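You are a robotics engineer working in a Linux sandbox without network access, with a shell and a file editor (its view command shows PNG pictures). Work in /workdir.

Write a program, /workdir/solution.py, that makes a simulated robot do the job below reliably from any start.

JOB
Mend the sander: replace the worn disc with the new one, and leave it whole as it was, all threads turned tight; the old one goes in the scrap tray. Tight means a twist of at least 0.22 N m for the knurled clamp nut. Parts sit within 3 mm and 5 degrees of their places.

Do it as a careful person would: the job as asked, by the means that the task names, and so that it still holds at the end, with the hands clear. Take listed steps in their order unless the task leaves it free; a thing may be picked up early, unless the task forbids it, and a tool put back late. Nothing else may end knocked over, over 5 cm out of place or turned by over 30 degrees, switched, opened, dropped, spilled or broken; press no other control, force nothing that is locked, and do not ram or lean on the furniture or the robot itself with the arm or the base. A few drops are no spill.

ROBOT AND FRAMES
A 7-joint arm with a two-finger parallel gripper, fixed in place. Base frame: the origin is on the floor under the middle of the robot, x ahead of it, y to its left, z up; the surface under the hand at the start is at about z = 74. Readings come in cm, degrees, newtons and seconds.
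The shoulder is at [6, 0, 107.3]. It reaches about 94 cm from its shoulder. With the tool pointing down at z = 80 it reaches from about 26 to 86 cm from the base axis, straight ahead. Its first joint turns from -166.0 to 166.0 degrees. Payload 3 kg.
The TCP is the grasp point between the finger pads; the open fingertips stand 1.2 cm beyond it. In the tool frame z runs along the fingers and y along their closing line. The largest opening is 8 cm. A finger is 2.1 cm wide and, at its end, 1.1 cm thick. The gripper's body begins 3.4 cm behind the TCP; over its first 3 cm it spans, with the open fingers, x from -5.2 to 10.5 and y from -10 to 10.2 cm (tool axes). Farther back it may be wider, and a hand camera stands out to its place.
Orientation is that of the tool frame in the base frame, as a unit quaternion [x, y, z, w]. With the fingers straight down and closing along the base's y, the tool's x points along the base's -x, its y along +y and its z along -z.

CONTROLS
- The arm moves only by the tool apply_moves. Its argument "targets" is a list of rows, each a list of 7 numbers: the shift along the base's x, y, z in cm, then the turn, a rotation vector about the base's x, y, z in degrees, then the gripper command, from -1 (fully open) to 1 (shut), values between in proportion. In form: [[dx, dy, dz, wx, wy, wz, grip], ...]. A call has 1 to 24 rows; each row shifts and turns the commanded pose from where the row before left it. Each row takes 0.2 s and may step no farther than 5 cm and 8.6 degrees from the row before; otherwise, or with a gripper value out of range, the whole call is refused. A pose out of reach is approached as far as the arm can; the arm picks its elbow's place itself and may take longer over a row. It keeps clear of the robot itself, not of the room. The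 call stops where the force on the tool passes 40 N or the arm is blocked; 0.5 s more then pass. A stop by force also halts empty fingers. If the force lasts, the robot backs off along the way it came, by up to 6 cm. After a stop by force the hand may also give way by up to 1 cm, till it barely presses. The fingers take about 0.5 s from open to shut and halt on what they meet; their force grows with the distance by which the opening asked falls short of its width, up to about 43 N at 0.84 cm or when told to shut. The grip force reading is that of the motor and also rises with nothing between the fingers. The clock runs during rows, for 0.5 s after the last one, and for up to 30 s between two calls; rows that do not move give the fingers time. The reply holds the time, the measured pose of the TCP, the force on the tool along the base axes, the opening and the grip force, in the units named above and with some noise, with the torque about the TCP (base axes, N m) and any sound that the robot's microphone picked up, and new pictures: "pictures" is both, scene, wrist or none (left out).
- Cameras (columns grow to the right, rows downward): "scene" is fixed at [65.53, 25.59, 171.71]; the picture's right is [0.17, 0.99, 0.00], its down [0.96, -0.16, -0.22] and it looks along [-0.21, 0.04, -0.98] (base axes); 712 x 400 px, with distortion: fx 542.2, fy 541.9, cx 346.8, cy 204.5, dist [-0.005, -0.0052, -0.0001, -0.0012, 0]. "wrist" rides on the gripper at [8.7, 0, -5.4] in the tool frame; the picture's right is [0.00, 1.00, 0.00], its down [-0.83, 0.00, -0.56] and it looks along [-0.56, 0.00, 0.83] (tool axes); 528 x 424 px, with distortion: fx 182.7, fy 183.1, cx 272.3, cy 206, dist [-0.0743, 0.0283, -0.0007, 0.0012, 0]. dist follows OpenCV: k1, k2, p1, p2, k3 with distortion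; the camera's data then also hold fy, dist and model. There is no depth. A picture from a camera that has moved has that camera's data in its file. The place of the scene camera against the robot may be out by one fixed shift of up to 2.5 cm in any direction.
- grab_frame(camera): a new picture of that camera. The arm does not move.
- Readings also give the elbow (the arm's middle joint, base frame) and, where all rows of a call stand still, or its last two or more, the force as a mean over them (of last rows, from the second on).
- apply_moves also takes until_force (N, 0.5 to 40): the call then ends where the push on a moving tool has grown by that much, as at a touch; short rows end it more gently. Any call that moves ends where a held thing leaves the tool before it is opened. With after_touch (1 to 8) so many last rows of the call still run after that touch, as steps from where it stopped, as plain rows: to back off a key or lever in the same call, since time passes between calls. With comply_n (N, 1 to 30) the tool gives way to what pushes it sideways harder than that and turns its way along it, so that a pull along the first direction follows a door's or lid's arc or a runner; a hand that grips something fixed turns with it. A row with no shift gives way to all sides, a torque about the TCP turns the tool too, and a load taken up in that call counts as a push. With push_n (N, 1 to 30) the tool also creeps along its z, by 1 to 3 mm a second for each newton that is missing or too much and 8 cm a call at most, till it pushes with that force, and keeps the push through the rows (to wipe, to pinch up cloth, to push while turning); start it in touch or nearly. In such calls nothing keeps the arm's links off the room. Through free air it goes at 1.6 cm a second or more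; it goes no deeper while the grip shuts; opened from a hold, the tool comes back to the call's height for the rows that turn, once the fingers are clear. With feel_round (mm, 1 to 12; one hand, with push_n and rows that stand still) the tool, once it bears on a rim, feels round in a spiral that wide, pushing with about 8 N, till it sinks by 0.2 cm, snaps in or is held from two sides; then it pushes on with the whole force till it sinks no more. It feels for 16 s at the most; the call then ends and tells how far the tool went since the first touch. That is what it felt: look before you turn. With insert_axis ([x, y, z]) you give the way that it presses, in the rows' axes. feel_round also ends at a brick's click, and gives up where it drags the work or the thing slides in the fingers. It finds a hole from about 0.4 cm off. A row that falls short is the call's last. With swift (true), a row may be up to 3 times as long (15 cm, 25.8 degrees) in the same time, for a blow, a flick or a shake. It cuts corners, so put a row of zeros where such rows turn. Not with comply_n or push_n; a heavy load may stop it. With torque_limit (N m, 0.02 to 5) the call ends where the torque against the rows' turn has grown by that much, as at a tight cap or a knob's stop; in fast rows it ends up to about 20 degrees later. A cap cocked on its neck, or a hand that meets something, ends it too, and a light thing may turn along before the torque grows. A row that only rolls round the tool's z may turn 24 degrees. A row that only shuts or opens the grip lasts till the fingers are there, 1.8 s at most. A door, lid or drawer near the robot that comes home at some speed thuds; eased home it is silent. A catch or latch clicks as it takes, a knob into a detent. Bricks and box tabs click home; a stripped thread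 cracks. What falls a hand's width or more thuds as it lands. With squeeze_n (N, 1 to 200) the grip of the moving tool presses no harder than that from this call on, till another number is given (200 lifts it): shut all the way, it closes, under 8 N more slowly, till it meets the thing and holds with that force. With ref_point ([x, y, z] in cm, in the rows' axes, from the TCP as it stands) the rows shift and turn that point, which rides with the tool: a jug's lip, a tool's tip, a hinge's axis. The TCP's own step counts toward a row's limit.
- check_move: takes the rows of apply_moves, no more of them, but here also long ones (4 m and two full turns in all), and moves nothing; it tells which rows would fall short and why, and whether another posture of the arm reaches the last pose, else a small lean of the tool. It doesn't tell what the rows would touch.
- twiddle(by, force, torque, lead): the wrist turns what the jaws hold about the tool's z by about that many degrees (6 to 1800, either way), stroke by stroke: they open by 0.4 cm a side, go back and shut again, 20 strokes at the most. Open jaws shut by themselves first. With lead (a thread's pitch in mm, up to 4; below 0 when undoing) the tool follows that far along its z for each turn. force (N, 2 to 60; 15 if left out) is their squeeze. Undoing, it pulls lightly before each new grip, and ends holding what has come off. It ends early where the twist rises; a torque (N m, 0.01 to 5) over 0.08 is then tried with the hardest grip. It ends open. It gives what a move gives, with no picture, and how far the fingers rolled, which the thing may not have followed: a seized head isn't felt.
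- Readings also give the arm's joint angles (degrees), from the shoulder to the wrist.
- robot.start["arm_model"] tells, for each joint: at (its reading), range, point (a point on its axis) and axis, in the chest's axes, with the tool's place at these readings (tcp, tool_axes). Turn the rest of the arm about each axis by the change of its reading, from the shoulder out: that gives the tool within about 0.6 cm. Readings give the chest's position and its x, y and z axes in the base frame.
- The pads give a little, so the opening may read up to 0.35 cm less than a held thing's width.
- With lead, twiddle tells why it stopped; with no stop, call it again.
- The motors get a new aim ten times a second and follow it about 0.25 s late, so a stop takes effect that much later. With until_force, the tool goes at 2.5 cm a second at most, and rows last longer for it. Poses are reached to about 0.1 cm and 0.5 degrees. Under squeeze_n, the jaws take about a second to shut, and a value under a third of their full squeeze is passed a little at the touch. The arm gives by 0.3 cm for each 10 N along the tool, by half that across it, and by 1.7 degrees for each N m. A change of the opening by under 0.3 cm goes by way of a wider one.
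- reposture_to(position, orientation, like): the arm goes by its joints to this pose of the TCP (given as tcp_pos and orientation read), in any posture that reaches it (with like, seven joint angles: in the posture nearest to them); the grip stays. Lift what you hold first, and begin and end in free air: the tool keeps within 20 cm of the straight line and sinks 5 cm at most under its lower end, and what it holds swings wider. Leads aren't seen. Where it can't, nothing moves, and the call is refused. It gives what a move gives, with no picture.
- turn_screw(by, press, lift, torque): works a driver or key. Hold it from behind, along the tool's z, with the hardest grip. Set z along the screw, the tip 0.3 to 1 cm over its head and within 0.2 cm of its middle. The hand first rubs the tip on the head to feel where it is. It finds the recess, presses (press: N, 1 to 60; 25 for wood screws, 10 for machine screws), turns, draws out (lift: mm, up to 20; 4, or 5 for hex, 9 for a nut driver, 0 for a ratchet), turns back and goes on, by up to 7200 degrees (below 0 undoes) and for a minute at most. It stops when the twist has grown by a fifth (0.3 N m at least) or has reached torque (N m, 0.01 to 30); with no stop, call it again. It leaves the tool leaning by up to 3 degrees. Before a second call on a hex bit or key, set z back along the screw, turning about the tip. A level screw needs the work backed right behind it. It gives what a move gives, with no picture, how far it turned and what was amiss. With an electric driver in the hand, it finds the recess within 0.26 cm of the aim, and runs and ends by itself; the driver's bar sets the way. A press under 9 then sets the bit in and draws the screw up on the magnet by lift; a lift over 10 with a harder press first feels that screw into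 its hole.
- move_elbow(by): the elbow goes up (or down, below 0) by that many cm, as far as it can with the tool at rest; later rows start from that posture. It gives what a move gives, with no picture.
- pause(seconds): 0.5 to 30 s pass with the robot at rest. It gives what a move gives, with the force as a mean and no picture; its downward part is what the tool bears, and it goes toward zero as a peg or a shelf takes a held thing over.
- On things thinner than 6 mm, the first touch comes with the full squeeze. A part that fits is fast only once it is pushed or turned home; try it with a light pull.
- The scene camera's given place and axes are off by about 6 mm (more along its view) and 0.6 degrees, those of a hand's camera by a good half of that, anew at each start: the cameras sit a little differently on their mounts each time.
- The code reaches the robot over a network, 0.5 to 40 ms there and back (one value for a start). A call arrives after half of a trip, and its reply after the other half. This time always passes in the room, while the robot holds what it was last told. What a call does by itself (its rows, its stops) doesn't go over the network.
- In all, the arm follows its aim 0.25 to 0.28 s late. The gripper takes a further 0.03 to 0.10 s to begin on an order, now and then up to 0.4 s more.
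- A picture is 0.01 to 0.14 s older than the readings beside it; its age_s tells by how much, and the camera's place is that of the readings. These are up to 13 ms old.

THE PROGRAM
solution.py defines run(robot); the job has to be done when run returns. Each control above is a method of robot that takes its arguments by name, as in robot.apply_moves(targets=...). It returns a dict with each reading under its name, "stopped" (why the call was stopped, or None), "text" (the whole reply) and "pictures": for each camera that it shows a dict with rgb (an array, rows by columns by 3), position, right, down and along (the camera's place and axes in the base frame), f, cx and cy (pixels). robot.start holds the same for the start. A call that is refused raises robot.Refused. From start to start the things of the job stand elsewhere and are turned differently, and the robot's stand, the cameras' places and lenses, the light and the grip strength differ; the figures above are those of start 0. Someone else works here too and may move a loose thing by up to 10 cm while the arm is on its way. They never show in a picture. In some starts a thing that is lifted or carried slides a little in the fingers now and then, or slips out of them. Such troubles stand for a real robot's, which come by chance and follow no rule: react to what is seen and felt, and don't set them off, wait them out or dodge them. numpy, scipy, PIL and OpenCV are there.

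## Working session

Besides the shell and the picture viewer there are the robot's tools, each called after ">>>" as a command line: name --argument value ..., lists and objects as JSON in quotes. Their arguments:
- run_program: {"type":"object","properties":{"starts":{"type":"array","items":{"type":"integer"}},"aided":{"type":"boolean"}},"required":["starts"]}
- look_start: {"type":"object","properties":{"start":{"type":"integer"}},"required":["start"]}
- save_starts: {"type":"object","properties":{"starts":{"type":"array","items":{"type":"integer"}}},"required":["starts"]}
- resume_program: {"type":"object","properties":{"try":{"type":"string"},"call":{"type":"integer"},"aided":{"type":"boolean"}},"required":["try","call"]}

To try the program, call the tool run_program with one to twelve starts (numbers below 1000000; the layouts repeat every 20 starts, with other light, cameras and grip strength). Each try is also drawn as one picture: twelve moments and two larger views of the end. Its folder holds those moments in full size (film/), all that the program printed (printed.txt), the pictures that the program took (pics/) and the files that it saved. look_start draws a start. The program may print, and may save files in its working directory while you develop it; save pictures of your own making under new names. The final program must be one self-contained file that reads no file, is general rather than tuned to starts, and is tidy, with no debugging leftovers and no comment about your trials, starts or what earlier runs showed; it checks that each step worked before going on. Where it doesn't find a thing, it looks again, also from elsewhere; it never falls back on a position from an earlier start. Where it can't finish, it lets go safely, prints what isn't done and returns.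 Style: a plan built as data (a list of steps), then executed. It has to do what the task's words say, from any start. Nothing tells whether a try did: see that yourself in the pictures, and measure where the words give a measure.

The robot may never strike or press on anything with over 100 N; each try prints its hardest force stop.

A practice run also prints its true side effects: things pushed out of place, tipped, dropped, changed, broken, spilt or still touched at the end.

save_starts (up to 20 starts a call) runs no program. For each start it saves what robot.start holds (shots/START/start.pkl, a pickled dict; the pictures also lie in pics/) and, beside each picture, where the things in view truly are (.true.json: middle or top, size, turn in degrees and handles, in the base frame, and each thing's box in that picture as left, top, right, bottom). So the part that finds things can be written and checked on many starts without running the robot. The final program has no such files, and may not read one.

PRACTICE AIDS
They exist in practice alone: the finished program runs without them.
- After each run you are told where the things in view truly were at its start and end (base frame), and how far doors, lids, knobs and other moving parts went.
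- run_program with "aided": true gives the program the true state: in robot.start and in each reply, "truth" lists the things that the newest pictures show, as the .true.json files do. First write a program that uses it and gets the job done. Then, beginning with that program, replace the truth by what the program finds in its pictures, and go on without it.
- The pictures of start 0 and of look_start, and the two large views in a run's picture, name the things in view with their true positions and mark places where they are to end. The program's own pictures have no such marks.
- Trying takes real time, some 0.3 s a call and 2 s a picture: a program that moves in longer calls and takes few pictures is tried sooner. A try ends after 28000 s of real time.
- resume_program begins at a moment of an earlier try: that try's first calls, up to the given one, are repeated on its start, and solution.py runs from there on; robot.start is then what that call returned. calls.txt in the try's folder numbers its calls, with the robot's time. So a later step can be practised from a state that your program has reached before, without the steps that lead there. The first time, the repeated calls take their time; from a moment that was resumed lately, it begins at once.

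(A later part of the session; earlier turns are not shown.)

```bash
cd /workdir && cat dev/src/1_head.py dev/src/2_view.py
```

```text
"""Mend the sander: swap its worn disc for the new one and turn the clamp nut tight.

Lengths are in cm and angles in degrees, in the robot's base frame. The job is the list
PLAN at the end of this file; every step checks its own outcome and raises Setback if it
went wrong, upon which the hand is made safe and the step begins again by looking.
"""
from collections import namedtuple

import cv2
import numpy as np
from scipy.ndimage import gaussian_filter1d
from scipy.optimize import least_squares, minimize
from scipy.spatial.transform import Rotation

# The parts
DISC_RADIUS, DISC_HEIGHT, PLATE_THICKNESS, HUB_RADIUS = 5.0, 2.8, 1.15, 2.2
LABEL_INNER, LABEL_OUTER = 0.92, 2.09
NUT_RADIUS, NUT_HEIGHT, NUT_BORE, LEAD = 1.65, 1.8, 0.57, 0.15
COLLAR_RADIUS, COLLAR_HEIGHT = 1.12, 0.65  # the narrow underside of the nut
NUT_GRIP_ON_SPINDLE = 1.5  # the TCP above the nut's underside
TRAY_WIDTH, TRAY_LENGTH = 15.0, 20.0
BODY_RADIUS, BASE_HALF_WIDTH = 4.4, 7.0

# Heights, corrected as a whole by a touch on the nut (see Arm.datum)
BENCH = 74.0
BASE_TOP, TRAY_FLOOR, TRAY_RIM = BENCH + 0.8, BENCH + 0.4, BENCH + 6.0
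SEAT, SPINDLE_TIP = BENCH + 9.4, BENCH + 13.2
NUT_SEAT = SEAT + DISC_HEIGHT
NUT_TOP = NUT_SEAT + NUT_HEIGHT
TRAVEL = NUT_TOP + 5.0

# The robot
FINGERTIP, WIDEST = 1.2, 8.0
ARM_LENGTH, WRIST_HEIGHT, WRIST_OFFSET = 71.9, 20.7, 8.8
PITCH_RANGE = (-24.0, 56.0)  # how far the hand can lean with its fingertips at the bench
YAW_RANGE = (-95.0, 185.0)  # about the direction in which the arm reaches out

TIGHT = 0.33  # N m, leaving a margin over the 0.22 that are asked for
ATTEMPTS = 7

UP = np.array([0.0, 0.0, 1.0])
POINTING_DOWN = Rotation.from_quat([0, 1, 0, 0])

Pose = namedtuple("Pose", "foot axis")  # the middle of a part's underside, and its own "up"
Fixture = namedtuple("Fixture", "centre heading")
Grasp = namedtuple("Grasp", "position attitude opening width misfit")


class Setback(Exception):
    """A step went otherwise than planned."""


# ---------------------------------------------------------------- geometry

def direction(angle):
    angle = np.radians(angle)
    return np.stack([np.cos(angle), np.sin(angle), np.zeros_like(angle)], axis=-1)


def bearing(vector):
    return np.degrees(np.arctan2(vector[..., 1], vector[..., 0]))


def spokes(count):
    return direction(np.arange(count) * 360.0 / count)


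def at_height(point, z):
    return np.array([point[0], point[1], z], float)


def apart(a, b):
    """Distance as seen from above."""
    return np.linalg.norm((a - b)[..., :2], axis=-1)


def normalised(vectors):
    return vectors / np.maximum(np.linalg.norm(vectors, axis=-1, keepdims=True), 1e-9)


def dot(a, b):
    return np.sum(a * b, axis=-1)


def tilt(axis):
    return np.degrees(np.arccos(np.clip(axis[..., 2], -1, 1)))


def spokes_round(axes, count):
    """Unit vectors at right angles to each axis: (..., count, 3)."""
    first = normalised(np.cross(axes, [0.8, 0.6, 0.01]))[..., None, :]
    second = np.cross(axes[..., None, :], first)
    flat = spokes(count)
    return first * flat[:, :1] + second * flat[:, 1:2]


def cylinder(pose, radius, heights, count=24):
    ring = pose.foot + radius * spokes_round(pose.axis, count)
    return np.concatenate([ring + height * pose.axis for height in heights])


def grid(centre, half_width, step):
    offsets = np.arange(-half_width, half_width + step / 2, step)
    x, y = np.meshgrid(offsets, offsets)
    return centre + np.stack([x, y, np.zeros_like(x)], axis=-1)


def rectangle(fixture, width, length, z, per_side=1):
    """Points on the outline of a level rectangle whose width lies along the heading."""
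    across, along = direction(fixture.heading) * width / 2, direction(fixture.heading + 90) * length / 2
    corners = at_height(fixture.centre, z) + np.array([across + along, along - across, -across - along, across - along])
    return np.linspace(corners, np.roll(corners, -1, axis=0), per_side, endpoint=False).reshape(-1, 3)


def outside(points, fixture, width, length):
    """How far points lie outside such a rectangle, seen from above (below 0: inside)."""
    offsets = points - fixture.centre
    return np.maximum(abs(offsets @ direction(fixture.heading)) - width / 2,
                      abs(offsets @ direction(fixture.heading + 90)) - length / 2)


def ramp(values, zero, one):
    return np.clip((values - zero) / (one - zero), 0, 1)


# ---------------------------------------------------------------- pictures

class View:
    """A picture, its colour classes (0 to 1 for each pixel) and the camera that took it."""

    def __init__(self, picture, datum=0.0, mount=np.zeros(6), fingertip=None):
        self.picture, self.datum = picture, datum
        self.remount(mount)
        rgb = picture["rgb"].astype(np.float32)
        if fingertip is not None:
            rgb = rgb[:int(self.project(fingertip)[1]) - 6]
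        pixels = rgb[::4, ::4].reshape(-1, 3)
        pixels = pixels[np.argsort(np.ptp(pixels, axis=1) / (pixels.max(axis=1) + 1))[:len(pixels) * 2 // 3]]
        white = np.median(pixels[pixels.sum(axis=1) >= np.median(pixels.sum(axis=1))], axis=0)
        r, g, b = np.moveaxis(rgb / np.maximum(white, 1), 2, 0)
        self.light = (r + g + b) / 3
        redness, yellowness = (r - g) / (self.light + 0.1), (g - b) / (self.light + 0.1)
        self.red = ramp(redness, 0.4, 0.7) * ramp(yellowness, 0.45, 0.3)
        self.green = ramp(redness, -0.15, -0.4)
        self.yellow = ramp(yellowness, 0.3, 0.5) * ramp(redness, -0.1, 0.1)
        self.dark = ramp(self.light, 0.34, 0.24) * ramp(redness, 0.6, 0.3)
        self.brown = (ramp(cv2.GaussianBlur(yellowness, (0, 0), 1.0), 0.025, 0.06) * ramp(abs(redness), 0.3, 0.2)
                      * ramp(self.light, 0.7, 0.55))
        self.grey = 1 - np.max([self.red, self.green, self.yellow, self.dark, self.brown], axis=0)

    def remount(self, mount):
        """Corrects the camera's stated place by a shift and a turn, both in its own axes."""
        axes = np.array([self.picture[name] for name in ("right", "down", "along")], float)
        self.origin = np.array(self.picture["position"], float) - self.datum * UP + mount[:3] @ axes
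        self.axes = Rotation.from_rotvec(mount[3:], degrees=True).as_matrix() @ axes

    def project(self, points):
        lens = self.picture
        local = (points - self.origin) @ self.axes.T
        x, y = (np.clip(local[..., i] / np.maximum(local[..., 2], 1e-3), -2.5, 2.5) for i in (0, 1))
        k1, k2, p1, p2, k3 = lens.get("dist", np.zeros(5))
        rr = x * x + y * y
        radial = 1 + rr * (k1 + rr * (k2 + rr * k3))
        u = x * radial + 2 * p1 * x * y + p2 * (rr + 2 * x * x)
        v = y * radial + 2 * p2 * x * y + p1 * (rr + 2 * y * y)
        return np.stack([lens["f"] * u + lens["cx"], lens.get("fy", lens["f"]) * v + lens["cy"]], axis=-1)

    def scale(self, point):
        """Pixels to the cm at a point."""
        return self.picture["f"] / np.linalg.norm(point - self.origin)

    def sample(self, image, points, beyond=0.0):
        pixels = self.project(points).astype(np.float32).reshape(-1, points.shape[-2], 2)
        values = cv2.remap(image, pixels, None, cv2.INTER_LINEAR, borderValue=(beyond,) * 4)
        return values.reshape(points.shape[:-1] + image.shape[2:])

    def silhouette(self, points):
        """The pixels that the convex hull of some points covers."""
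        mask = np.zeros_like(self.light)
        hull = cv2.convexHull(np.round(np.clip(self.project(points), -2000, 2000) * 16).astype(np.int32))
        return cv2.fillConvexPoly(mask, hull, 1.0, shift=4)


def match_rings(view, pattern, centre, half_width):
    """Where level rings of colour, each (colour, radius, height), are best seen: (score, place)."""
    places = grid(at_height(centre, 0), half_width, 0.5)
    score = np.ones(places.shape[:2])
    for colour, radius, height in pattern:
        score *= np.mean([view.sample(getattr(view, colour), places + radius * spoke + height * UP)
                          for spoke in spokes(12)], axis=0)
    best = np.unravel_index(score.argmax(), score.shape)
    peak = (score >= 0.7 * score[best]) & (apart(places, places[best]) < 1.5)
    return score[best], places[peak].mean(axis=0)


SANDER_PATTERN = (("grey", 1.1, NUT_TOP), ("dark", 3.0, SEAT + PLATE_THICKNESS), ("brown", 4.4, SEAT + PLATE_THICKNESS))
NEW_DISC_PATTERN = (("green", 1.5, BENCH + DISC_HEIGHT), ("dark", 4.0, BENCH + PLATE_THICKNESS), ("grey", 6.2, BENCH))


def sander_heading(views, axis):
    """The direction of the brass air inlet; the yellow lock knob is a quarter turn clockwise of it."""
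    headings = np.arange(0.0, 360.0, 2.0)
    inlets = at_height(axis, BENCH + 4.5) + 7.0 * direction(headings)
    knobs = at_height(axis, BENCH + 8.0) + 5.4 * direction(headings - 90)
    seen = sum(view.sample(cv2.GaussianBlur(view.yellow, (0, 0), 0.4 * view.scale(inlets[0])), places)
               for view in views for places in (inlets, knobs))
    return headings[seen.argmax()]


def fit_tray(views, near):
    """Fits a box to the largest red patch within sight of a place; None if there is none."""
    places = grid(at_height(near, TRAY_RIM - 1), 45, 0.5)
    red = max((view.sample(view.red, places) > 0.5 for view in views), key=np.sum)
    count, labels, stats, _ = cv2.connectedComponentsWithStats(red.astype(np.uint8))
    if count < 2:
        return None
    patch = places[labels == 1 + stats[1:, cv2.CC_STAT_AREA].argmax()]
    middle, _, turn = cv2.minAreaRect(patch[:, :2].astype(np.float32))

    def outlines(x):
        tray = Fixture(at_height(x, BENCH), x[2])
        corners = np.r_[rectangle(tray, TRAY_WIDTH, TRAY_LENGTH, TRAY_RIM),
                        rectangle(tray, TRAY_WIDTH - 1, TRAY_LENGTH - 1, BENCH)]
        return [view.silhouette(corners) for view in views]

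    def misfit(x):
        return -sum(np.sum(mask * (view.red - view.grey)) for view, mask in zip(views, outlines(x)))

    guesses = [np.array([*middle, turn + quarter]) for quarter in (0, 90)]
    best = min((minimize(misfit, guess, method="Nelder-Mead", options=dict(
        initial_simplex=guess + np.diag([2, 2, 6], 1)[:, 1:], xatol=0.1, fatol=np.inf)) for guess in guesses),
        key=lambda result: result.fun)
    if -best.fun <= 0.5 * sum(mask.sum() for mask in outlines(best.x)):
        return None
    return Fixture(at_height(best.x, BENCH), best.x[2])


def edge_rays(view, centre, circle, window):
    """Rays, in the camera's axes, to the edge of a level circle, sought within a window of its radius.

    A circle is (image, radius, height, the sign of the step outwards, whether only its far side shows).
    """
    image, radius, height, sign, far_side_only = circle
    centre, outwards = at_height(centre, height), spokes(48)
    if far_side_only:
        outwards = outwards[outwards @ (view.origin - centre) < radius]
    step = 0.25 / view.scale(centre)
    reach = min(window, 0.6 * radius) + 8 * step
    radii = radius + np.arange(-reach, reach, step)
    profiles = view.sample(getattr(view, image), centre + outwards[:, None] * radii[:, None], np.nan)
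    slopes = np.nan_to_num(sign * gaussian_filter1d(profiles, 3, axis=1, order=1, mode="nearest"))[:, 7:-7]
    peak = slopes.argmax(axis=1)
    inner = np.clip(peak, 1, slopes.shape[1] - 2)
    before, top, after = (slopes[np.arange(len(peak)), inner + i] for i in (-1, 0, 1))
    found = radii[7:-7][inner] + step * 0.5 * (before - after) / np.minimum(before - 2 * top + after, -1e-9)
    rays = (centre + outwards * found[:, None] - view.origin) @ view.axes.T
    return rays[(peak == inner) & (top > 0.003)]


def fit_circles(views, centre, circles, calibrate=False):
    """The common centre of level circles; with calibrate, also the hand camera's true mount."""
    x = nominal = np.r_[centre[:2], [circle[1] for circle in circles], np.zeros(6 * calibrate)]
    stiffness = np.r_[0, 0, np.ones(len(circles)), np.full(6 * calibrate, 1.5)]

    def residuals(x, edges):
        if calibrate:
            for view in views:
                view.remount(x[-6:])
        errors = [stiffness * (x - nominal)]
        for view, index, rays in edges:
            middle, rays = at_height(x, circles[index][2]), rays @ view.axes
            hits = view.origin + rays * (middle[2] - view.origin[2]) / rays[:, 2:]
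            errors.append((apart(hits, middle) - x[2 + index]) * view.scale(middle))
        return np.concatenate(errors)

    for window in (0.8, 0.4, 0.25, 0.15):
        edges = [(view, index, edge_rays(view, x, circle, window))
                 for view in views for index, circle in enumerate(circles)]
        if sum(len(rays) for _, _, rays in edges) < 16 * len(views):
            raise Setback("the outline is not clear enough to be measured")
        x = least_squares(residuals, x, args=(edges,), loss="soft_l1", f_scale=0.4).x
        residuals(x, edges)
    return at_height(x, centre[2]), x[2 + len(circles):]


SANDER_CIRCLES = (("light", DISC_RADIUS, SEAT + PLATE_THICKNESS, 1, True),
                  ("light", NUT_RADIUS, NUT_TOP, -1, True), ("light", NUT_BORE, NUT_TOP, 1, False))
```

```bash
cd /workdir && cat dev/src/3_parts.py dev/src/4_arm.py
```

```text
# ---------------------------------------------------------------- loose parts, lying any way up

def outline(view, middles, axes, radius, half_height, count=20):
    """Points on the outlines of many cylinders as a view sees them, and the way out of each."""
    sight = normalised(middles - view.origin)[:, None]
    radial, axes = spokes_round(axes, count), axes[:, None]
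    outwards = normalised(np.cross(np.cross(axes, radial), sight))
    outwards *= np.sign(dot(outwards, radial))[..., None]
    return middles[:, None] + radius * radial + half_height * axes * np.sign(dot(outwards, axes))[..., None], outwards


def facing(view, middles, axes):
    return dot(axes, normalised(view.origin - middles))


class Part:
    """A round part of the job. Subclasses say how well pictures bear out a pose of it."""

    def __init__(self):
        self.pose = None      # where it is known to lie
        self.last_seen = None

    def place(self, pose):
        self.pose, self.last_seen = pose, pose.foot + self.middle * pose.axis

    def score(self, views, evidence, middles, axes):
        """The mean fit over those views that have the place in their picture."""
        fits = np.array([self.fit(view, found, middles, axes) for view, found in zip(views, evidence)])
        shown = np.array([view.sample(np.ones_like(view.light), middles[None])[0] for view in views])
        return (fits * shown).sum(axis=0) / np.maximum(shown.sum(axis=0), min(len(views), 1.5))

    def search(self, views, others, near, half_width):
        """The likeliest pose near a place, in any attitude: (score, pose)."""
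        evidence = [self.evidence(view, others) for view in views]
        places = np.array([grid(at_height(near, z), half_width, 0.5) for z in np.arange(BENCH + 1, NUT_TOP + 2)])
        hints = sum(view.sample(self.hint(view, found, view.scale(at_height(near, BENCH + 2))), places)
                    for view, found in zip(views, evidence))
        results = []
        for _ in range(self.guesses):
            guess = places[np.unravel_index(hints.argmax(), hints.shape)]
            hints[np.linalg.norm((places - guess) * [1, 1, 0.4], axis=-1) < 0.6 * self.radius + 0.5] = -np.inf
            results.append(self.refine(views, evidence, guess))
        return max(results, key=lambda result: result[0])

    def refine(self, views, evidence, guess):
        """Breeds poses round a guess, keeping the best of each ever narrower generation."""
        random = np.random.default_rng(0)
        middles = np.tile(guess, (40, 1))
        axes = np.r_[np.tile(UP, (8, 1)), normalised(random.normal(size=(32, 3)))]
        for spread in np.geomspace(0.3, 0.012, 14):
            middles = np.r_[middles, np.repeat(middles, 12, axis=0)
                            + random.normal(size=(480, 3)) * spread * self.radius * [1, 1, 1.5]]
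            axes = np.r_[axes, normalised(np.repeat(axes, 12, axis=0) + random.normal(size=(480, 3)) * spread * 1.2)
                         * random.choice([1, 1, 1, -1], size=(480, 1))]
            lowest = BENCH - 0.2 + self.radius * np.hypot(axes[:, 0], axes[:, 1]) + self.middle * abs(axes[:, 2])
            middles[:, 2] = np.maximum(middles[:, 2], lowest)
            scores = self.score(views, evidence, middles, axes)
            best = np.argsort(-scores)[:40]
            middles, axes = middles[best], axes[best]
        return scores.max(), Pose(middles[0] - self.middle * axes[0], axes[0])

    def at_rest(self, pose):
        """A pose close to one in which the part rests on the bench is taken to be that one."""
        middle = pose.foot + self.middle * pose.axis
        for angle, height in ((0, self.middle), (90, self.radius), (180, self.height - self.middle)):
            if abs(tilt(pose.axis) - angle) < self.tilt_error and abs(middle[2] - BENCH - height) < 0.4:
                axis = np.cos(np.radians(angle)) * UP + np.sin(np.radians(angle)) * direction(bearing(pose.axis))
                return Pose(at_height(middle, BENCH + height) - self.middle * axis, axis)
        return pose

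    def confirm(self, view, others):
        """The pose, shifted a little to where one picture shows it best; None if it is not there."""
        middles = grid(self.pose.foot + self.middle * self.pose.axis, 1.2, 0.1).reshape(-1, 3)
        scores = self.score([view], [self.evidence(view, others)], middles, np.tile(self.pose.axis, (len(middles), 1)))
        if scores.max() < 0.85 * self.least_score:
            return None
        return Pose(middles[scores >= scores.max() - 0.02].mean(axis=0) - self.middle * self.pose.axis, self.pose.axis)


class Disc(Part):
    radius, height, middle = DISC_RADIUS, DISC_HEIGHT, PLATE_THICKNESS / 2
    grip_height, grip_width, opening, most_slide = 2.75, 2 * HUB_RADIUS, 7.0, 1.6
    guesses, least_score, tilt_error = 3, 0.45, 5

    def __init__(self, name, label_colour, rim_colour):
        super().__init__()
        self.name, self.label_colour, self.rim_colour = name, label_colour, rim_colour

    @staticmethod
    def surface(pose):
        return np.r_[cylinder(pose, DISC_RADIUS, (0, PLATE_THICKNESS)),
                     cylinder(pose, 3.6, (PLATE_THICKNESS,), 16), cylinder(pose, HUB_RADIUS, (DISC_HEIGHT,), 12)]

    def grasp(self, attitude, closing, backwards):
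        """By the hub or, if the disc stands on edge, by the rim; None if neither suits the attitude."""
        foot, axis = self.pose
        skew = np.degrees(np.arcsin(min(abs(closing @ axis), 1)))
        if skew < 9 and backwards @ axis > 0.9:
            misfit = skew + 0.5 * np.degrees(np.arccos(min(backwards @ axis, 1)))
            return Grasp(foot + self.grip_height * axis, attitude, self.opening, self.grip_width, misfit)
        if skew > 62:
            rim = foot + self.middle * axis + 4.0 * normalised(backwards - (backwards @ axis) * axis)
            return Grasp(rim, attitude, 4.0, PLATE_THICKNESS, 90 - skew)
        return None

    def circles(self):
        top = self.pose.foot[2] + DISC_HEIGHT
        return (self.label_colour, LABEL_OUTER, top, -1, False), (self.label_colour, LABEL_INNER, top, 1, False)

    def evidence(self, view, others):
        """For each pixel, whether it shows the disc and whether the label: 1 yes, -1 no, 0 can't tell."""
        colour = getattr(view, self.label_colour)
        taken = np.max([view.silhouette(points) for points in others], axis=0)
        body = np.maximum(colour, view.dark * (1 - taken)) - view.grey - 0.6 * view.red
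        return cv2.GaussianBlur(body, (0, 0), 1.0), cv2.GaussianBlur(2 * colour - 1, (0, 0), 1.0)

    def hint(self, view, evidence, scale):
        body, label = np.maximum(evidence[0], 0), np.maximum(evidence[1], 0)
        return sum(cv2.GaussianBlur(image, (0, 0), 2 * scale) - cv2.GaussianBlur(image, (0, 0), 6 * scale)
                   for image in (body, label))

    def fit(self, view, evidence, middles, axes):
        body, label = evidence
        points, outwards = outline(view, middles, axes, DISC_RADIUS, self.middle)
        edge = (view.sample(body, points - 0.35 * outwards) - view.sample(body, points + 0.35 * outwards)).mean(axis=1) / 2
        ring = spokes_round(axes, 10)
        plate = view.sample(body, middles[:, None] + 3.6 * ring).mean(axis=1)
        hub_top = (middles + (DISC_HEIGHT - self.middle) * axes)[:, None] + 1.6 * ring
        hub = np.where(facing(view, middles, axes) > 0.15, view.sample(label, hub_top).mean(axis=1),
                       0.7 * view.sample(body, hub_top).mean(axis=1))
        rim = view.sample(getattr(view, self.rim_colour), points - 0.6 * outwards).mean(axis=1)
        return (0.5 * edge + 0.25 * plate + 0.25 * hub) * (0.4 + 0.6 * ramp(rim, 0.1, 0.6))


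class Nut(Part):
    name = "clamp nut"
    radius, height, middle = NUT_RADIUS, NUT_HEIGHT, NUT_HEIGHT / 2
    grip_height, grip_width, opening, most_slide = 1.6, 2 * NUT_RADIUS, 5.6, 1.0
    guesses, least_score, tilt_error = 10, 0.5, 18

    @staticmethod
    def surface(pose):
        return np.r_[cylinder(pose, COLLAR_RADIUS, (0,), 8), cylinder(pose, NUT_RADIUS, (COLLAR_HEIGHT, NUT_HEIGHT), 12)]

    def grasp(self, attitude, closing, backwards):
        """Across the knurl; best from the side that lets the hand turn the nut farthest towards upright."""
        foot, axis = self.pose
        skew = np.degrees(np.arcsin(min(abs(closing @ axis), 1)))
        if skew > 13:
            return None
        knurl = foot + (COLLAR_HEIGHT + NUT_HEIGHT) / 2 * axis
        tips = FINGERTIP * backwards[2] + 1.05 * np.hypot(*backwards[:2]) + 3.0 * abs(closing[2])
        z = max(foot[2] + self.grip_height * (axis[2] > 0.9), knurl[2] + 0.35, self.surface(self.pose)[:, 2].min() + tips + 0.25)
        laid = righted(attitude.rotation().inv().apply(axis), attitude.yaw)
        left_over = tilt((laid.rotation() * attitude.rotation().inv()).apply(axis))
        return Grasp(at_height(knurl, z), attitude, self.opening, self.grip_width,
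                     0.5 * skew + 20 * (z - knurl[2]) + 1.5 * max(left_over, 25))

    def circles(self):
        return (("light", NUT_BORE, self.pose.foot[2] + NUT_HEIGHT, 1, False),)

    def evidence(self, view, others):
        """The direction of the edge at each pixel, as a doubled angle, and the brightness."""
        shade = np.log(cv2.GaussianBlur(view.light, (0, 0), 0.9) + 0.05)
        down, right = np.gradient(shade)
        strength = right ** 2 + down ** 2 + 0.015 ** 2
        return np.dstack([right ** 2 - down ** 2, 2 * right * down]) / strength[..., None], shade

    def hint(self, view, evidence, scale):
        down, right = np.mgrid[-2.2 * scale:2.2 * scale, -2.2 * scale:2.2 * scale]
        distance = np.hypot(right, down) + 1e-6
        weight = ramp(distance, 2.2 * scale, 1.7 * scale) / (distance + 0.5 * scale) / distance ** 2 / scale
        roundness = (cv2.filter2D(evidence[0][..., 0], -1, weight * (right ** 2 - down ** 2))
                     + cv2.filter2D(evidence[0][..., 1], -1, weight * 2 * right * down))
        return roundness * cv2.GaussianBlur(view.grey, (0, 0), scale)

    @staticmethod
    def edge_fit(view, directions, points):
        """How well the picture's edges run along closed curves of points."""
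        pixels = view.project(points)
        right, down = np.moveaxis(normalised(np.roll(pixels, 1, axis=1) - np.roll(pixels, -1, axis=1)), -1, 0)
        seen = view.sample(directions, points)
        return seen[..., 0] * (down ** 2 - right ** 2) - seen[..., 1] * 2 * right * down

    def fit(self, view, evidence, middles, axes):
        directions, shade = evidence
        turned, ring = facing(view, middles, axes), spokes_round(axes, 16)
        top_shows = (turned > 0)[:, None, None]
        top, shoulder, foot = ((middles + (height - self.middle) * axes)[:, None] for height in (NUT_HEIGHT, COLLAR_HEIGHT, 0))
        near_side = ramp(dot(ring, normalised(view.origin - middles)[:, None]), 0.0, 0.2)
        front = self.edge_fit(view, directions, np.where(top_shows, top, shoulder) + NUT_RADIUS * ring).mean(axis=1)
        back = (self.edge_fit(view, directions, np.where(top_shows, shoulder, top) + NUT_RADIUS * ring) * near_side).mean(axis=1)
        face, few = np.where(top_shows, top, foot), ring[:, ::2]
        bore = self.edge_fit(view, directions, face + NUT_BORE * few).mean(axis=1)
        inner, outer = (view.sample(shade, face + radius * few) for radius in (0.9, 1.3))
        contrast = inner.min(axis=1) - view.sample(shade, face)[:, 0]
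        hole = ramp(abs(turned), 0.1, 0.4) * (0.2 * bore + 0.15 * ramp(contrast, 0.0, 0.2))
        stepped = ramp(abs(inner - outer).mean(axis=1), 0.02, 0.1)
        collar = self.edge_fit(view, directions, foot + COLLAR_RADIUS * ring)
        way_up = np.where(turned > 0, 0.6 * (1 - stepped), collar.mean(axis=1) * stepped)
        profile = 2 * (collar * near_side).mean(axis=1) * ramp(turned, 0.6, 0.4) * (turned > 0)
        grey = view.sample(view.grey, top + 1.1 * few).mean(axis=1)
        return (0.35 * front + 0.25 * back + hole + 0.25 * np.maximum(way_up, profile)) * (0.3 + 0.7 * grey)


# ---------------------------------------------------------------- the arm

class Attitude(namedtuple("Attitude", "yaw pitch roll")):
    """The hand's attitude. Yaw is the way its back faces, away from its camera; pitch and roll lean it."""

    def rotation(self):
        return (Rotation.from_euler("z", self.yaw, degrees=True)
                * Rotation.from_rotvec([self.roll, self.pitch, 0], degrees=True) * POINTING_DOWN)

    def backwards(self):
        """The direction from the fingertips to the wrist."""
        return self.rotation().apply(-UP)


def upright(yaw):
    return Attitude(yaw, 0.0, 0.0)


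def righted(axis, yaw):
    """The attitude in which to lay down a held part, whose axis is given in the tool's frame.

    The hand leans if the part is held on edge or upside down, so that it falls over towards upright.
    """
    x, y, z = POINTING_DOWN.apply(axis)
    if z > 0.85:
        return upright(yaw)
    if abs(y) > 0.6:
        return Attitude(yaw, 0.0, 22.0 * np.sign(y))
    return Attitude(yaw, np.clip(-np.degrees(np.arctan2(x, z)), *PITCH_RANGE), 0.0)


def body_depth(axes):
    """How far the hand's body reaches below the TCP, given the tool's axes."""
    return -min(axes[2] @ (x, y, -3.4) for x in (-5.2, 10.5) for y in (-10.2, 10.2))


def box_distance(local, x, y, z):
    """The least distance of points in the tool's frame from a box, mirrored in y (below 0: inside it)."""
    gaps = np.stack([np.maximum(low - values, values - high) for values, (low, high)
                     in zip((local[..., 0], abs(local[..., 1]), local[..., 2]), (x, y, z))], axis=-1)
    return (np.linalg.norm(np.maximum(gaps, 0), axis=-1) + np.minimum(gaps.max(axis=-1), 0)).min(axis=-1)


def clearance(position, axes, opening, obstacles):
    """The room that the hand's body and its fingers have from some points and from the bench."""
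    local = (obstacles - position) @ axes
    half = opening / 2
    body = min(box_distance(local, (-5.2, 10.5), (-10.2, 10.2), (-25, -3.0)), 3 * (position[2] - body_depth(axes) - BENCH) + 2)
    tips = np.array([[x, y, FINGERTIP] for x in (-1.05, 1.05) for y in (-half - 1.1, half + 1.1)])
    fingers = min(box_distance(local, (-1.05, 1.05), (-half, half + 1.3), (-0.6, FINGERTIP)),
                  box_distance(local, (-1.2, 1.2), (-half, half + 2.4), (-3.4, -0.6)), position[2] + (tips @ axes[2]).min() - BENCH)
    return body, fingers


class Arm:
    """Moves the hand in straight lines and keeps watch over what it holds."""

    def __init__(self, robot):
        self.robot, self.reading = robot, robot.start
        self.shoulder = np.array(robot.start["chest position"]) + [6.0, 0.0, 0.0]
        self.datum = 0.0          # how much higher the work stands than the heights above say
        self.mount = np.zeros(6)  # the correction of the hand camera's place
        self.grip = -1.0
        self.held_width = None

    @property
    def position(self):
        return np.array(self.reading["tcp_pos"], float) - self.datum * UP

    @property
    def rotation(self):
        return Rotation.from_quat(self.reading["orientation"])

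    @property
    def attitude(self):
        turn = self.rotation * POINTING_DOWN.inv()
        yaw = 2 * np.degrees(np.arctan2(*turn.as_quat()[2:]))
        roll, pitch, _ = (Rotation.from_euler("z", -yaw, degrees=True) * turn).as_rotvec(degrees=True)
        by_wrist = self.outward(self.position) - self.reading["joint angles"][6]
        return Attitude(yaw + 360 * round((by_wrist - yaw) / 360), pitch, roll)

    def outward(self, point):
        return bearing(point - self.shoulder)

    def yaws(self, point, step):
        return self.outward(point) + np.arange(YAW_RANGE[0], YAW_RANGE[1] + 1, step)

    def slack(self, position, backwards=UP):
        """How much the arm has to spare at a pose: in length, and between its wrist and the bench."""
        flange = position + WRIST_HEIGHT * backwards
        to_shoulder = self.shoulder - flange
        wrist = flange + WRIST_OFFSET * normalised(to_shoulder - (to_shoulder @ backwards) * backwards)
        return min(ARM_LENGTH - np.linalg.norm(wrist - self.shoulder), wrist[2] - BENCH - 10)

    def within_reach(self, position):
        """A position drawn in or out as far as the upright hand needs it."""
        outward = direction(self.outward(position))
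        position = position + outward * max(0.0, 27.0 - apart(position, self.shoulder))
        while self.slack(position) < 3:
            position = position - outward
        return position

    def send(self, rows, **options):
        """Runs rows of shifts and turns; tells whether they were stopped."""
        targets = [[*map(float, row), self.grip] for row in rows]
        for first in range(0, len(targets), 24):
            self.reading = self.robot.apply_moves(targets=targets[first:first + 24], **options)
            if self.held_width and (self.reading["grip_width"] < 0.5 * self.held_width
                                    or "held thing" in (self.reading["stopped"] or "")):
                self.held_width = None
                raise Setback("it slipped out of the fingers")
            if self.reading["stopped"]:
                return True
        return False

    def rows_to(self, position, attitude, step):
        start, shift = np.array(self.attitude), position - self.position
        change = np.array(attitude) - start
        count = int(max(np.linalg.norm(shift) / step, (abs(change[0]) + np.hypot(*change[1:])) / 8.0)) + 1
        rotations = [Attitude(*(start + change * i / count)).rotation() for i in range(count + 1)]
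        return [[*shift / count, *(after * before.inv()).as_rotvec(degrees=True)]
                for before, after in zip(rotations, rotations[1:])]

    def move(self, position, attitude=None, step=4.0, **options):
        """Goes to a pose through free air."""
        attitude = attitude or self.attitude
        for _ in range(2):
            if self.send(self.rows_to(position, attitude, step) + [np.zeros(6)], **options):
                raise Setback("the hand met something on its way")
            if np.linalg.norm(self.position - position) < 0.8 and abs(self.attitude.yaw - attitude.yaw) < 3:
                return
        raise Setback("the arm fell short of its aim")

    def settle(self, position, attitude, tolerance=0.04):
        """Takes out the last millimetres of error."""
        for _ in range(5):
            if np.all(abs(self.position - position) <= (tolerance, tolerance, 2 * tolerance)):
                break
            self.send(self.rows_to(position, attitude, 1.0) + [np.zeros(6)] * 2)

    def feel(self, shift, force, step=0.15):
        """Shifts the hand gently until it meets that force; tells whether it did."""
        count = int(np.linalg.norm(shift) / step) + 1
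        return self.send([[*shift / count, 0, 0, 0]] * count + [np.zeros(6)], until_force=force)

    def screw(self, angle, step, **options):
        """Turns about the vertical, anticlockwise from above, following the thread's lead."""
        count = int(np.ceil(abs(angle) / step))
        return self.send([[0, 0, LEAD * angle / 360 / count, 0, 0, angle / count]] * count + [np.zeros(6)], **options)

    def open(self, width=WIDEST):
        self.held_width, self.grip = None, 1 - 2 * width / WIDEST
        self.send([np.zeros(6)] * 3)

    def shut(self, width, tolerance=0.45):
        """Grips a thing of about that width."""
        self.grip = 1.0
        self.send([np.zeros(6)] * 3)
        if abs(self.reading["grip_width"] + 0.1 - width) > tolerance:
            raise Setback("the fingers did not close on it squarely")
        self.held_width = self.reading["grip_width"]

    def view(self, camera="wrist"):
        picture = self.robot.grab_frame(camera=camera)["pictures"][camera]
        if camera == "scene":
            return View(picture, self.datum)
        return View(picture, self.datum, self.mount, self.position + self.rotation.apply([1.05, 0, FINGERTIP]))
```

```bash
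cd /workdir && cat dev/src/5_job.py
```

```text
# ---------------------------------------------------------------- the job

Load = namedtuple("Load", "part pose square")  # the pose is in the tool's frame


class Job:
    def __init__(self, robot):
        self.arm = Arm(robot)
        self.survey = self.sander = self.tray = self.bare_bench = self.load = None
        self.nut = Nut()
        self.worn = Disc("worn disc", label_colour="brown", rim_colour="brown")
        self.new = Disc("new disc", label_colour="green", rim_colour="dark")

    # ------------------------------------------------------------ what stands where

    def on_axis(self, z):
        return at_height(self.sander.centre, z)

    def sander_shapes(self):
        """The sander's dark parts, each as points of a convex body."""
        foot, heading = self.on_axis(BENCH), self.sander.heading
        return [cylinder(Pose(foot, UP), BODY_RADIUS, np.arange(1.0, 8.1)),
                cylinder(Pose(foot, UP), 2.6, (SEAT - BENCH,), 12),
                cylinder(Pose(foot + 4.5 * UP, direction(heading)), 1.0, np.arange(3.5, 7.6), 6),
                cylinder(Pose(foot + 8.0 * UP, direction(heading - 90)), 0.8, np.arange(3.0, 6.1), 6)]

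    def others(self, part):
        return self.sander_shapes() + [other.surface(other.pose) for other in (self.nut, self.worn, self.new)
                                       if other is not part and other.pose]

    def obstacles(self, part):
        side = 2 * BASE_HALF_WIDTH
        return np.concatenate(self.others(part) + [
            np.linspace(self.on_axis(SEAT), self.on_axis(SPINDLE_TIP), 5), rectangle(self.sander, side, side, BASE_TOP, 12),
            *(rectangle(self.tray, TRAY_WIDTH, TRAY_LENGTH, z, 16) for z in np.arange(TRAY_RIM, BENCH, -1.5))])

    def on_spindle(self, pose):
        return apart(pose.foot, self.sander.centre) < 0.5 and tilt(pose.axis) < 12

    def in_tray(self, part):
        points = part.surface(part.pose)
        return outside(points, self.tray, TRAY_WIDTH, TRAY_LENGTH).max() < 0.8 and points[:, 2].max() < TRAY_RIM + 0.5

    # ------------------------------------------------------------ looking

    def rise(self, z=TRAVEL):
        """Draws the hand back along its fingers, gently at first, and then up to a height."""
        arm = self.arm
        attitude, way = arm.attitude, z - arm.position[2]
        if way < 0.5:
            return
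        goal = arm.position + min(way, 8.0) * attitude.backwards()
        if all(arm.feel(min(z - arm.position[2], 3.0) * attitude.backwards(), force=15, step=0.4) for _ in range(4)):
            raise Setback("the hand is caught on something")
        if tilt(attitude.backwards()) > 5:
            arm.move(goal, attitude, step=2.5)
        arm.move(at_height(goal, z), attitude, step=2.5)

    def look_round(self, place):
        """Four pictures of a place from all sides, each at 30 degrees from the vertical."""
        arm = self.arm
        self.rise()
        short = np.tan(np.radians(30)) * (TRAVEL + 5.4 - np.clip(place[2], BENCH + 3, NUT_TOP)) - 8.7
        yaws = arm.outward(place) + np.array([-90, 0, 90, 180])
        views = []
        for yaw in sorted(yaws, reverse=bool(arm.attitude.yaw > yaws.mean())):
            arm.move(arm.within_reach(at_height(place, TRAVEL) - short * direction(yaw)), upright(yaw))
            views.append(arm.view())
        return views

    def overview(self, place):
        self.rise()
        outward = self.arm.outward(place)
        self.arm.move(self.arm.within_reach(at_height(place, TRAVEL + 11) - 6 * direction(outward)), upright(outward))
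        return self.arm.view()

    def locate(self, part):
        """Looks for a part where it was last seen, then all round the sander."""
        rings = [self.on_axis(BENCH) + radius * direction(self.sander.heading + np.arange(0, 360, 60)) for radius in (18, 38)]
        places = [place for ring in rings for place in sorted(ring, key=lambda point: apart(point, part.last_seen))]
        for place in [part.last_seen, self.on_axis(NUT_TOP), *places]:
            for _ in range(2):
                views = self.look_round(place)
                score, pose = part.search(views, self.others(part), place, 18)
                middle = pose.foot + part.middle * pose.axis
                if score < 0.85 * part.least_score or np.linalg.norm(middle - place) < 6:
                    break
                place = middle
            if score >= part.least_score:
                self.tray = fit_tray(views, self.tray.centre) or self.tray
                return part.place(Pose(self.on_axis(pose.foot[2]), UP) if self.on_spindle(pose) else part.at_rest(pose))
        raise Setback(f"the {part.name} is not to be seen")

    def look_again(self, part):
        view = self.arm.view()
        pose = part.confirm(view, self.others(part))
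        if pose is None:
            part.pose = None
            raise Setback(f"the {part.name} is not where it was")
        if not self.on_spindle(part.pose):
            part.place(pose)
        return view

    # ------------------------------------------------------------ picking up and laying down

    def best_grasp(self, part):
        """Of the ways to grip a part as it lies, the one with room to spare and the least lean."""
        foot, axis = part.pose
        obstacles = self.obstacles(part)
        obstacles = obstacles[np.linalg.norm(np.cross(obstacles - foot, axis), axis=1) > 1.0]
        leans = [(pitch, roll) for pitch in np.arange(PITCH_RANGE[0], 49, 8) for roll in np.arange(-24, 25, 8)]
        best, best_merit = None, -np.inf
        for attitude in (Attitude(yaw, *lean) for yaw in self.arm.yaws(foot, 10) for lean in leans):
            axes = attitude.rotation().as_matrix()
            backwards = -axes[:, 2]
            grasp = part.grasp(attitude, axes[:, 1], backwards)
            if grasp is None or min(self.arm.slack(grasp.position + way * backwards, backwards) for way in (0, 14)) < 1.5:
                continue
            body, fingers = clearance(grasp.position, axes, grasp.opening, obstacles)
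            merit = (min(body, 2.5) + 3 * min(fingers, 0.25) - grasp.misfit / 8 - np.sqrt(tilt(backwards)) / 2.5
                     - abs(attitude.yaw - self.arm.outward(foot) - np.mean(YAW_RANGE)) / 300)
            if body > 0.2 and fingers > -0.2 and merit > best_merit:
                best, best_merit = grasp, merit
        if best is None:
            part.pose = None
            raise Setback(f"the {part.name} lies so that the hand cannot grip it")
        return best

    def pick_up(self, part):
        """Grips a part, looking twice more on the way to it in case it has been moved."""
        arm = self.arm
        if part.pose is None:
            self.locate(part)
        if part is self.nut and self.on_spindle(part.pose):
            return self.unscrew()
        grasp = self.best_grasp(part)
        offset, backwards = grasp.position - part.pose.foot, grasp.attitude.backwards()
        self.rise()
        arm.grip = 1 - 2 * grasp.opening / WIDEST
        above = grasp.position + min(10.0, max(TRAVEL - grasp.position[2], 7.0)) * backwards
        arm.move(at_height(above, max(above[2], TRAVEL)), grasp.attitude)
        views = [self.look_again(part)]
        arm.move(part.pose.foot + offset + 6.0 * backwards, grasp.attitude, step=3.0)
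        views.append(self.look_again(part))
        level = tilt(part.pose.axis) == 0
        if level and not self.on_spindle(part.pose):
            part.place(Pose(fit_circles(views, part.pose.foot, part.circles())[0], UP))
        pose, part.pose = part.pose, None
        goal = pose.foot + offset
        arm.move(goal + 4.0 * backwards, grasp.attitude)
        if not arm.feel(goal + 0.2 * backwards - arm.position, force=4, step=0.4):
            arm.settle(goal, grasp.attitude)
        elif np.linalg.norm(goal - arm.position) < 1.2:
            arm.feel(0.25 * backwards, force=8)
            level = False
        else:
            raise Setback(f"the fingers met something above the {part.name}")
        arm.shut(grasp.width)
        self.take_load(part, pose, square=level and tilt(backwards) < 1)

    def take_load(self, part, pose, square):
        in_tool = self.arm.rotation.inv().apply([pose.foot - self.arm.position, pose.axis])
        self.load, part.pose = Load(part, Pose(*in_tool), square), None

    def carried(self, attitude):
        """For the held part at an attitude: its middle from the TCP, and how far it hangs below the TCP."""
        part, pose = self.load.part, Pose(*attitude.rotation().apply(self.load.pose))
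        return pose.foot + part.middle * pose.axis, -part.surface(pose)[:, 2].min()

    def carry_to(self, place, attitude):
        """Lifts the held part clear of the spindle and brings its middle over a place."""
        hang = max(max(self.carried(way)[1], body_depth(way.rotation().as_matrix())) for way in (attitude, self.arm.attitude))
        z = SPINDLE_TIP + 2.0 + hang
        self.rise(z)
        self.arm.move(at_height(place - self.carried(attitude)[0], z), attitude, step=2.5)

    def lay_down(self, place, yaw, floor, rim):
        """Lowers the held part until it touches the floor or the hand is down at the rim, and lets go."""
        arm, (part, pose, _) = self.arm, self.load
        attitude = righted(pose.axis, yaw)
        middle, hang = self.carried(attitude)
        hand_limit = rim + body_depth(attitude.rotation().as_matrix())
        self.carry_to(place, attitude)
        arm.move(at_height(place - middle, max(max(floor + 3.5, rim + 0.5) + hang, hand_limit + 1)), attitude, step=2.5)
        lowest = max(floor + hang - 0.8, hand_limit)
        touched = arm.feel((lowest - arm.position[2]) * UP, force=3)
        if arm.position[2] > max(floor + hang, hand_limit) + part.most_slide or not (touched or lowest == hand_limit):
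            self.bare_bench = [spot for spot in self.bare_bench if apart(spot[0], place) > 9]
            raise Setback(f"the place for the {part.name} is not free")
        part.place(Pose(at_height(arm.position + middle, floor), UP))
        if attitude != upright(yaw):
            part.pose = None
        self.load = None
        arm.open(part.opening)
        self.rise()

    def map_bare_bench(self, views):
        """Notes, for places round the sander, how far the bench is bare and unbroken about them."""
        places = grid(self.on_axis(BENCH), 40, 0.5)
        slopes = [np.hypot(*np.gradient(np.log(view.sample(view.light, places, np.nan) + 0.05))) for view in views]
        bare = np.sum([slope < 0.03 for slope in slopes], axis=0) > np.sum([slope >= 0.03 for slope in slopes], axis=0)
        room = cv2.distanceTransform(bare.astype(np.uint8), cv2.DIST_L2, 5) * 0.5
        labels = cv2.connectedComponents((room > 1.5).astype(np.uint8))[1]
        room[~np.isin(labels, labels[outside(places, self.sander, 2 * BASE_HALF_WIDTH, 2 * BASE_HALF_WIDTH) < 4])] = 0
        self.bare_bench = list(zip(places[::4, ::4].reshape(-1, 3), room[::4, ::4].ravel()))

    def free_spot(self):
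        """A bare patch of the bench for the held part, in easy reach and with room for the hand: (place, yaw)."""
        arm, (part, pose, _) = self.arm, self.load
        obstacles = self.obstacles(part)
        leaning = righted(pose.axis, 0) != upright(0)
        best, best_merit = None, -np.inf
        for place, room in self.bare_bench:
            distance = apart(place, self.sander.centre)
            room = min(room, apart(obstacles, place).min()) - part.radius
            if room < 1.0 or distance > 30 or arm.slack(place + 2 * UP) < 3 or apart(place, arm.shoulder) < 32:
                continue
            for yaw in arm.yaws(place, 20):
                attitude = righted(pose.axis, yaw)
                position = place + self.carried(attitude)[1] * UP
                ways = [attitude, Attitude(yaw, PITCH_RANGE[0], 0.0)] if leaning else [attitude]
                body = min(clearance(position + UP, way.rotation().as_matrix(), WIDEST, obstacles)[0] for way in ways)
                merit = min(room, 7) + min(body, 3) - distance / 2.5 - abs(yaw - arm.attitude.yaw) / 200
                if body > 1.5 and merit > best_merit and min(arm.slack(position + back * way.backwards(), way.backwards())
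                                                             for way in ways for back in (0, 10)) > 2.5:
                    best, best_merit = (place, yaw), merit
        if best is None:
            raise Setback("there is no free spot on the bench")
        return best

    def put_away(self):
        """Lays the held part down: the worn disc in the tray, any other on the bench."""
        if self.load.part is self.worn:
            lowest_yaw = self.arm.outward(self.tray.centre) - 45
            yaw = lowest_yaw + (self.tray.heading + 90 - lowest_yaw) % 180
            self.lay_down(self.tray.centre, yaw, floor=TRAY_FLOOR, rim=TRAY_RIM + 1.0)
            self.worn.pose = None
        else:
            self.lay_down(*self.free_spot(), floor=BENCH, rim=BENCH)

    def grip_squarely(self, part):
        """Ends holding a part upright and in the middle of the fingers, laying it aside first if need be."""
        for _ in range(6):
            self.pick_up(part)
            if self.load.square:
                return
            self.put_away()
        raise Setback(f"the {part.name} cannot be gripped squarely")

    def make_safe(self):
        """Empties the hand, without dropping anything, and lifts it clear."""
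        arm = self.arm
        try:
            if self.load and arm.held_width:
                self.put_away()
        except (Setback, arm.robot.Refused):
            if self.load and arm.held_width:
                arm.feel((BENCH - arm.position[2]) * UP, force=3, step=0.4)
        finally:
            if self.load:
                self.load.part.last_seen = arm.position
            self.load = None
            arm.open(min(WIDEST, max(arm.reading["grip_width"] + 1.5, 3.0)))
            self.rise()

    # ------------------------------------------------------------ the nut on its thread

    def touch_nut(self):
        """The height of the top of the nut on the spindle, felt with shut fingers."""
        arm = self.arm
        attitude = upright(np.clip(arm.attitude.yaw, *arm.yaws(self.sander.centre, 20)[[1, -2]]))
        if arm.held_width:
            arm.open(self.nut.opening)
        self.rise(NUT_TOP + FINGERTIP + 2.0)
        arm.move(self.on_axis(arm.position[2]), attitude)
        arm.grip = 1.0
        arm.move(self.on_axis(NUT_TOP + FINGERTIP + 2.0), attitude, step=1.0)
        if not arm.feel(-3.5 * UP, force=2, step=0.1):
            self.nut.pose = None
            raise Setback("the nut is not to be felt on the spindle")
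        top = arm.position[2] - FINGERTIP
        arm.move(arm.position + 1.5 * UP, attitude)
        return top

    def grip_on_spindle(self, top, turn):
        """Grips the nut, given the height of its top, with the wrist turned that far from the outward direction."""
        arm, goal = self.arm, self.on_axis(top - NUT_HEIGHT + NUT_GRIP_ON_SPINDLE)
        attitude = upright(arm.outward(goal) + turn)
        arm.open(self.nut.opening)
        if arm.position[2] > goal[2] + 0.5:
            arm.move(self.on_axis(arm.position[2]), attitude)
        arm.move(goal, attitude, step=1.0)
        arm.settle(goal, attitude, tolerance=0.08)
        arm.shut(self.nut.grip_width)

    def thread_holds(self):
        """Tries the gripped nut with a light pull."""
        return self.arm.feel(0.6 * UP, force=5)

    def unscrew(self):
        """Undoes the nut half a turn at a time until it comes away in the hand."""
        arm, top = self.arm, self.touch_nut()
        for _ in range(24):
            self.grip_on_spindle(top, -45)
            if arm.screw(180, 20, torque_limit=1.0):
                raise Setback("the nut does not turn")
            top += LEAD / 2
            if not self.thread_holds():
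                return self.take_load(self.nut, Pose(arm.position - NUT_GRIP_ON_SPINDLE * UP, UP), square=True)
        raise Setback("the nut does not come off")

    def start_thread(self):
        """Sets the held nut on the spindle's tip and turns it until the thread has it."""
        arm = self.arm
        attitude = upright(arm.outward(self.sander.centre) + 135)
        self.carry_to(self.sander.centre, attitude)
        for _ in range(3):
            arm.move(self.on_axis(SPINDLE_TIP + self.nut.grip_height + 1.5), attitude)
            arm.settle(self.on_axis(arm.position[2]), attitude)
            if not arm.feel(-2.4 * UP, force=3, step=0.1):
                raise Setback("the nut missed the spindle")
            arm.screw(-180, 12, torque_limit=TIGHT / 2)
            if self.thread_holds():
                self.load = None
                return self.nut.place(Pose(self.on_axis(SPINDLE_TIP), UP))
        raise Setback("the thread does not take the nut")

    def run_down(self, top):
        """Turns the nut on half a turn at a time until it resists."""
        for _ in range(24):
            self.grip_on_spindle(max(top, NUT_TOP), 135)
            if self.arm.screw(-180, 8, torque_limit=TIGHT / 2):
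                return
            top -= LEAD / 2

    # ------------------------------------------------------------ the steps

    def find_the_sander(self):
        arm = self.arm
        for sweep in (None, 0, 40, 80, 40, 0, -40, -80):
            if sweep is not None:
                arm.move(at_height(arm.shoulder + 45 * direction(float(sweep)), TRAVEL + 19), upright(sweep))
            for camera in ("scene", "wrist"):
                score, place = match_rings(arm.view(camera), SANDER_PATTERN, arm.shoulder + [20, 0, 0], 80)
                if score < 0.3:
                    continue
                view = self.overview(place)
                score, place = match_rings(view, SANDER_PATTERN, place, 10)
                if score >= 0.3:
                    self.sander, self.survey = Fixture(place, 0.0), view
                    return
        raise Setback("the sander is not to be seen")

    def measure_the_sander(self):
        """Finds the spindle's axis and height, and with them the hand camera's true place."""
        arm = self.arm
        views = self.look_round(self.on_axis(NUT_TOP))
        matches = [match_rings(view, SANDER_PATTERN, self.sander.centre, 5) for view in views]
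        if min(score for score, _ in matches) < 0.2:
            raise Setback("the sander does not show from all sides")
        self.sander = Fixture(np.mean([place for _, place in matches], axis=0), 0.0)
        arm.datum += self.touch_nut() - NUT_TOP
        views.append(self.survey)
        for view in views:
            view.datum = arm.datum
            view.remount(np.zeros(6))
        centre, arm.mount = fit_circles(views, self.sander.centre, SANDER_CIRCLES, calibrate=True)
        self.sander = Fixture(centre, sander_heading(views, centre))
        self.map_bare_bench(views)
        for turn in (45, -45):
            # The fixed nut draws the closing fingers on to its axis.
            self.grip_on_spindle(NUT_TOP, turn)
            closing = direction(arm.attitude.yaw + 90)
            centre = centre + closing * (closing @ (arm.position - centre))
        self.sander = Fixture(centre, self.sander.heading)
        self.nut.place(Pose(self.on_axis(NUT_SEAT), UP))
        self.worn.place(Pose(self.on_axis(SEAT), UP))
        arm.open(self.nut.opening)

    def find_tray_and_disc(self):
        sides = self.sander.centre + 22 * direction(self.sander.heading + np.array([0, 180, 90, -90]))
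        for side in [None, *sides]:
            view = self.survey if side is None else self.overview(side)
            self.tray = self.tray or fit_tray([view], self.sander.centre)
            score, place = match_rings(view, NEW_DISC_PATTERN, self.sander.centre, 45)
            if score > 0.5:
                self.new.place(Pose(at_height(place, BENCH), UP))
            if self.tray and self.new.pose:
                return
        raise Setback("the new disc is not to be seen" if self.tray else "the scrap tray is not to be seen")

    def take_off_the_nut(self):
        self.pick_up(self.nut)
        self.put_away()

    def scrap_the_worn_disc(self):
        if self.worn.pose is None:
            self.locate(self.worn)
        if not self.in_tray(self.worn):
            self.pick_up(self.worn)
            self.put_away()
            self.locate(self.worn)
        if not self.in_tray(self.worn):
            raise Setback("the worn disc does not lie in the tray")

    def fit_the_new_disc(self):
        arm = self.arm
        self.grip_squarely(self.new)
        attitude = upright(np.clip(arm.attitude.yaw, *arm.yaws(self.sander.centre, 20)[[1, -2]]))
        self.carry_to(self.sander.centre, attitude)
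        arm.settle(self.on_axis(arm.position[2]), attitude)
        seated = SEAT + self.new.grip_height
        arm.feel((seated - 0.6 - arm.position[2]) * UP, force=5, step=0.2)
        if arm.position[2] > seated + 0.3:
            arm.send([np.zeros(6)] * 6, push_n=8, feel_round=3)
        if arm.position[2] > seated + self.new.most_slide:
            raise Setback("the new disc does not go over the spindle")
        self.load = None
        self.new.place(Pose(self.on_axis(SEAT), UP))
        arm.open()
        self.rise()
        centre, _ = fit_circles([self.look_again(self.new)], self.new.pose.foot, self.new.circles())
        if apart(centre, self.sander.centre) > 0.3:
            self.new.pose = None
            raise Setback("the new disc does not sit on its flange")

    def screw_on_the_nut(self):
        self.grip_squarely(self.nut)
        self.start_thread()
        top = self.touch_nut()
        while top > NUT_TOP + 0.15:
            self.run_down(top)
            before, top = top, self.touch_nut()
            if top > before - LEAD / 2:
                raise Setback("the nut stopped before it was down on the disc")
        self.nut.place(Pose(self.on_axis(NUT_SEAT), UP))

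    def tighten_the_nut(self):
        """Turns slowly until the twist is reached, and proves it with a second grip."""
        for _ in range(2):
            self.grip_on_spindle(NUT_TOP, 135)
            if not any(self.arm.screw(-46, 2, torque_limit=TIGHT) for _ in range(4)):
                raise Setback("the nut is not tight yet")
        self.arm.open(self.nut.opening)

    def withdraw(self):
        view = self.overview(self.sander.centre)
        for part in (self.new, self.nut):
            if part.confirm(view, self.others(part)) is None:
                raise Setback(f"the {part.name} is not to be seen on the sander")


PLAN = [
    ("find the sander", Job.find_the_sander),
    ("measure the sander", Job.measure_the_sander),
    ("find the scrap tray and the new disc", Job.find_tray_and_disc),
    ("take off the clamp nut and lay it on the bench", Job.take_off_the_nut),
    ("put the worn disc into the scrap tray", Job.scrap_the_worn_disc),
    ("fit the new disc", Job.fit_the_new_disc),
    ("screw the clamp nut on", Job.screw_on_the_nut),
    ("tighten the clamp nut", Job.tighten_the_nut),
    ("take the hand away and look the sander over", Job.withdraw),
]


def perform(job, title, action):
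    """Tries one step until it has worked; tells whether it has."""
    for _ in range(ATTEMPTS):
        try:
            action(job)
            return True
        except (Setback, job.arm.robot.Refused) as setback:
            print(f"While trying to {title}: {setback}.")
        try:
            job.make_safe()
        except (Setback, job.arm.robot.Refused) as setback:
            print(f"While freeing the hand: {setback}.")
    return False


def run(robot):
    job = Job(robot)
    for index, (title, action) in enumerate(PLAN):
        if not perform(job, title, action):
            print("Not done: " + "; ".join(title for title, _ in PLAN[index:]) + ".")
            return
    print("Done: the new disc is on, the nut is tight and the worn disc is in the scrap tray.")
```

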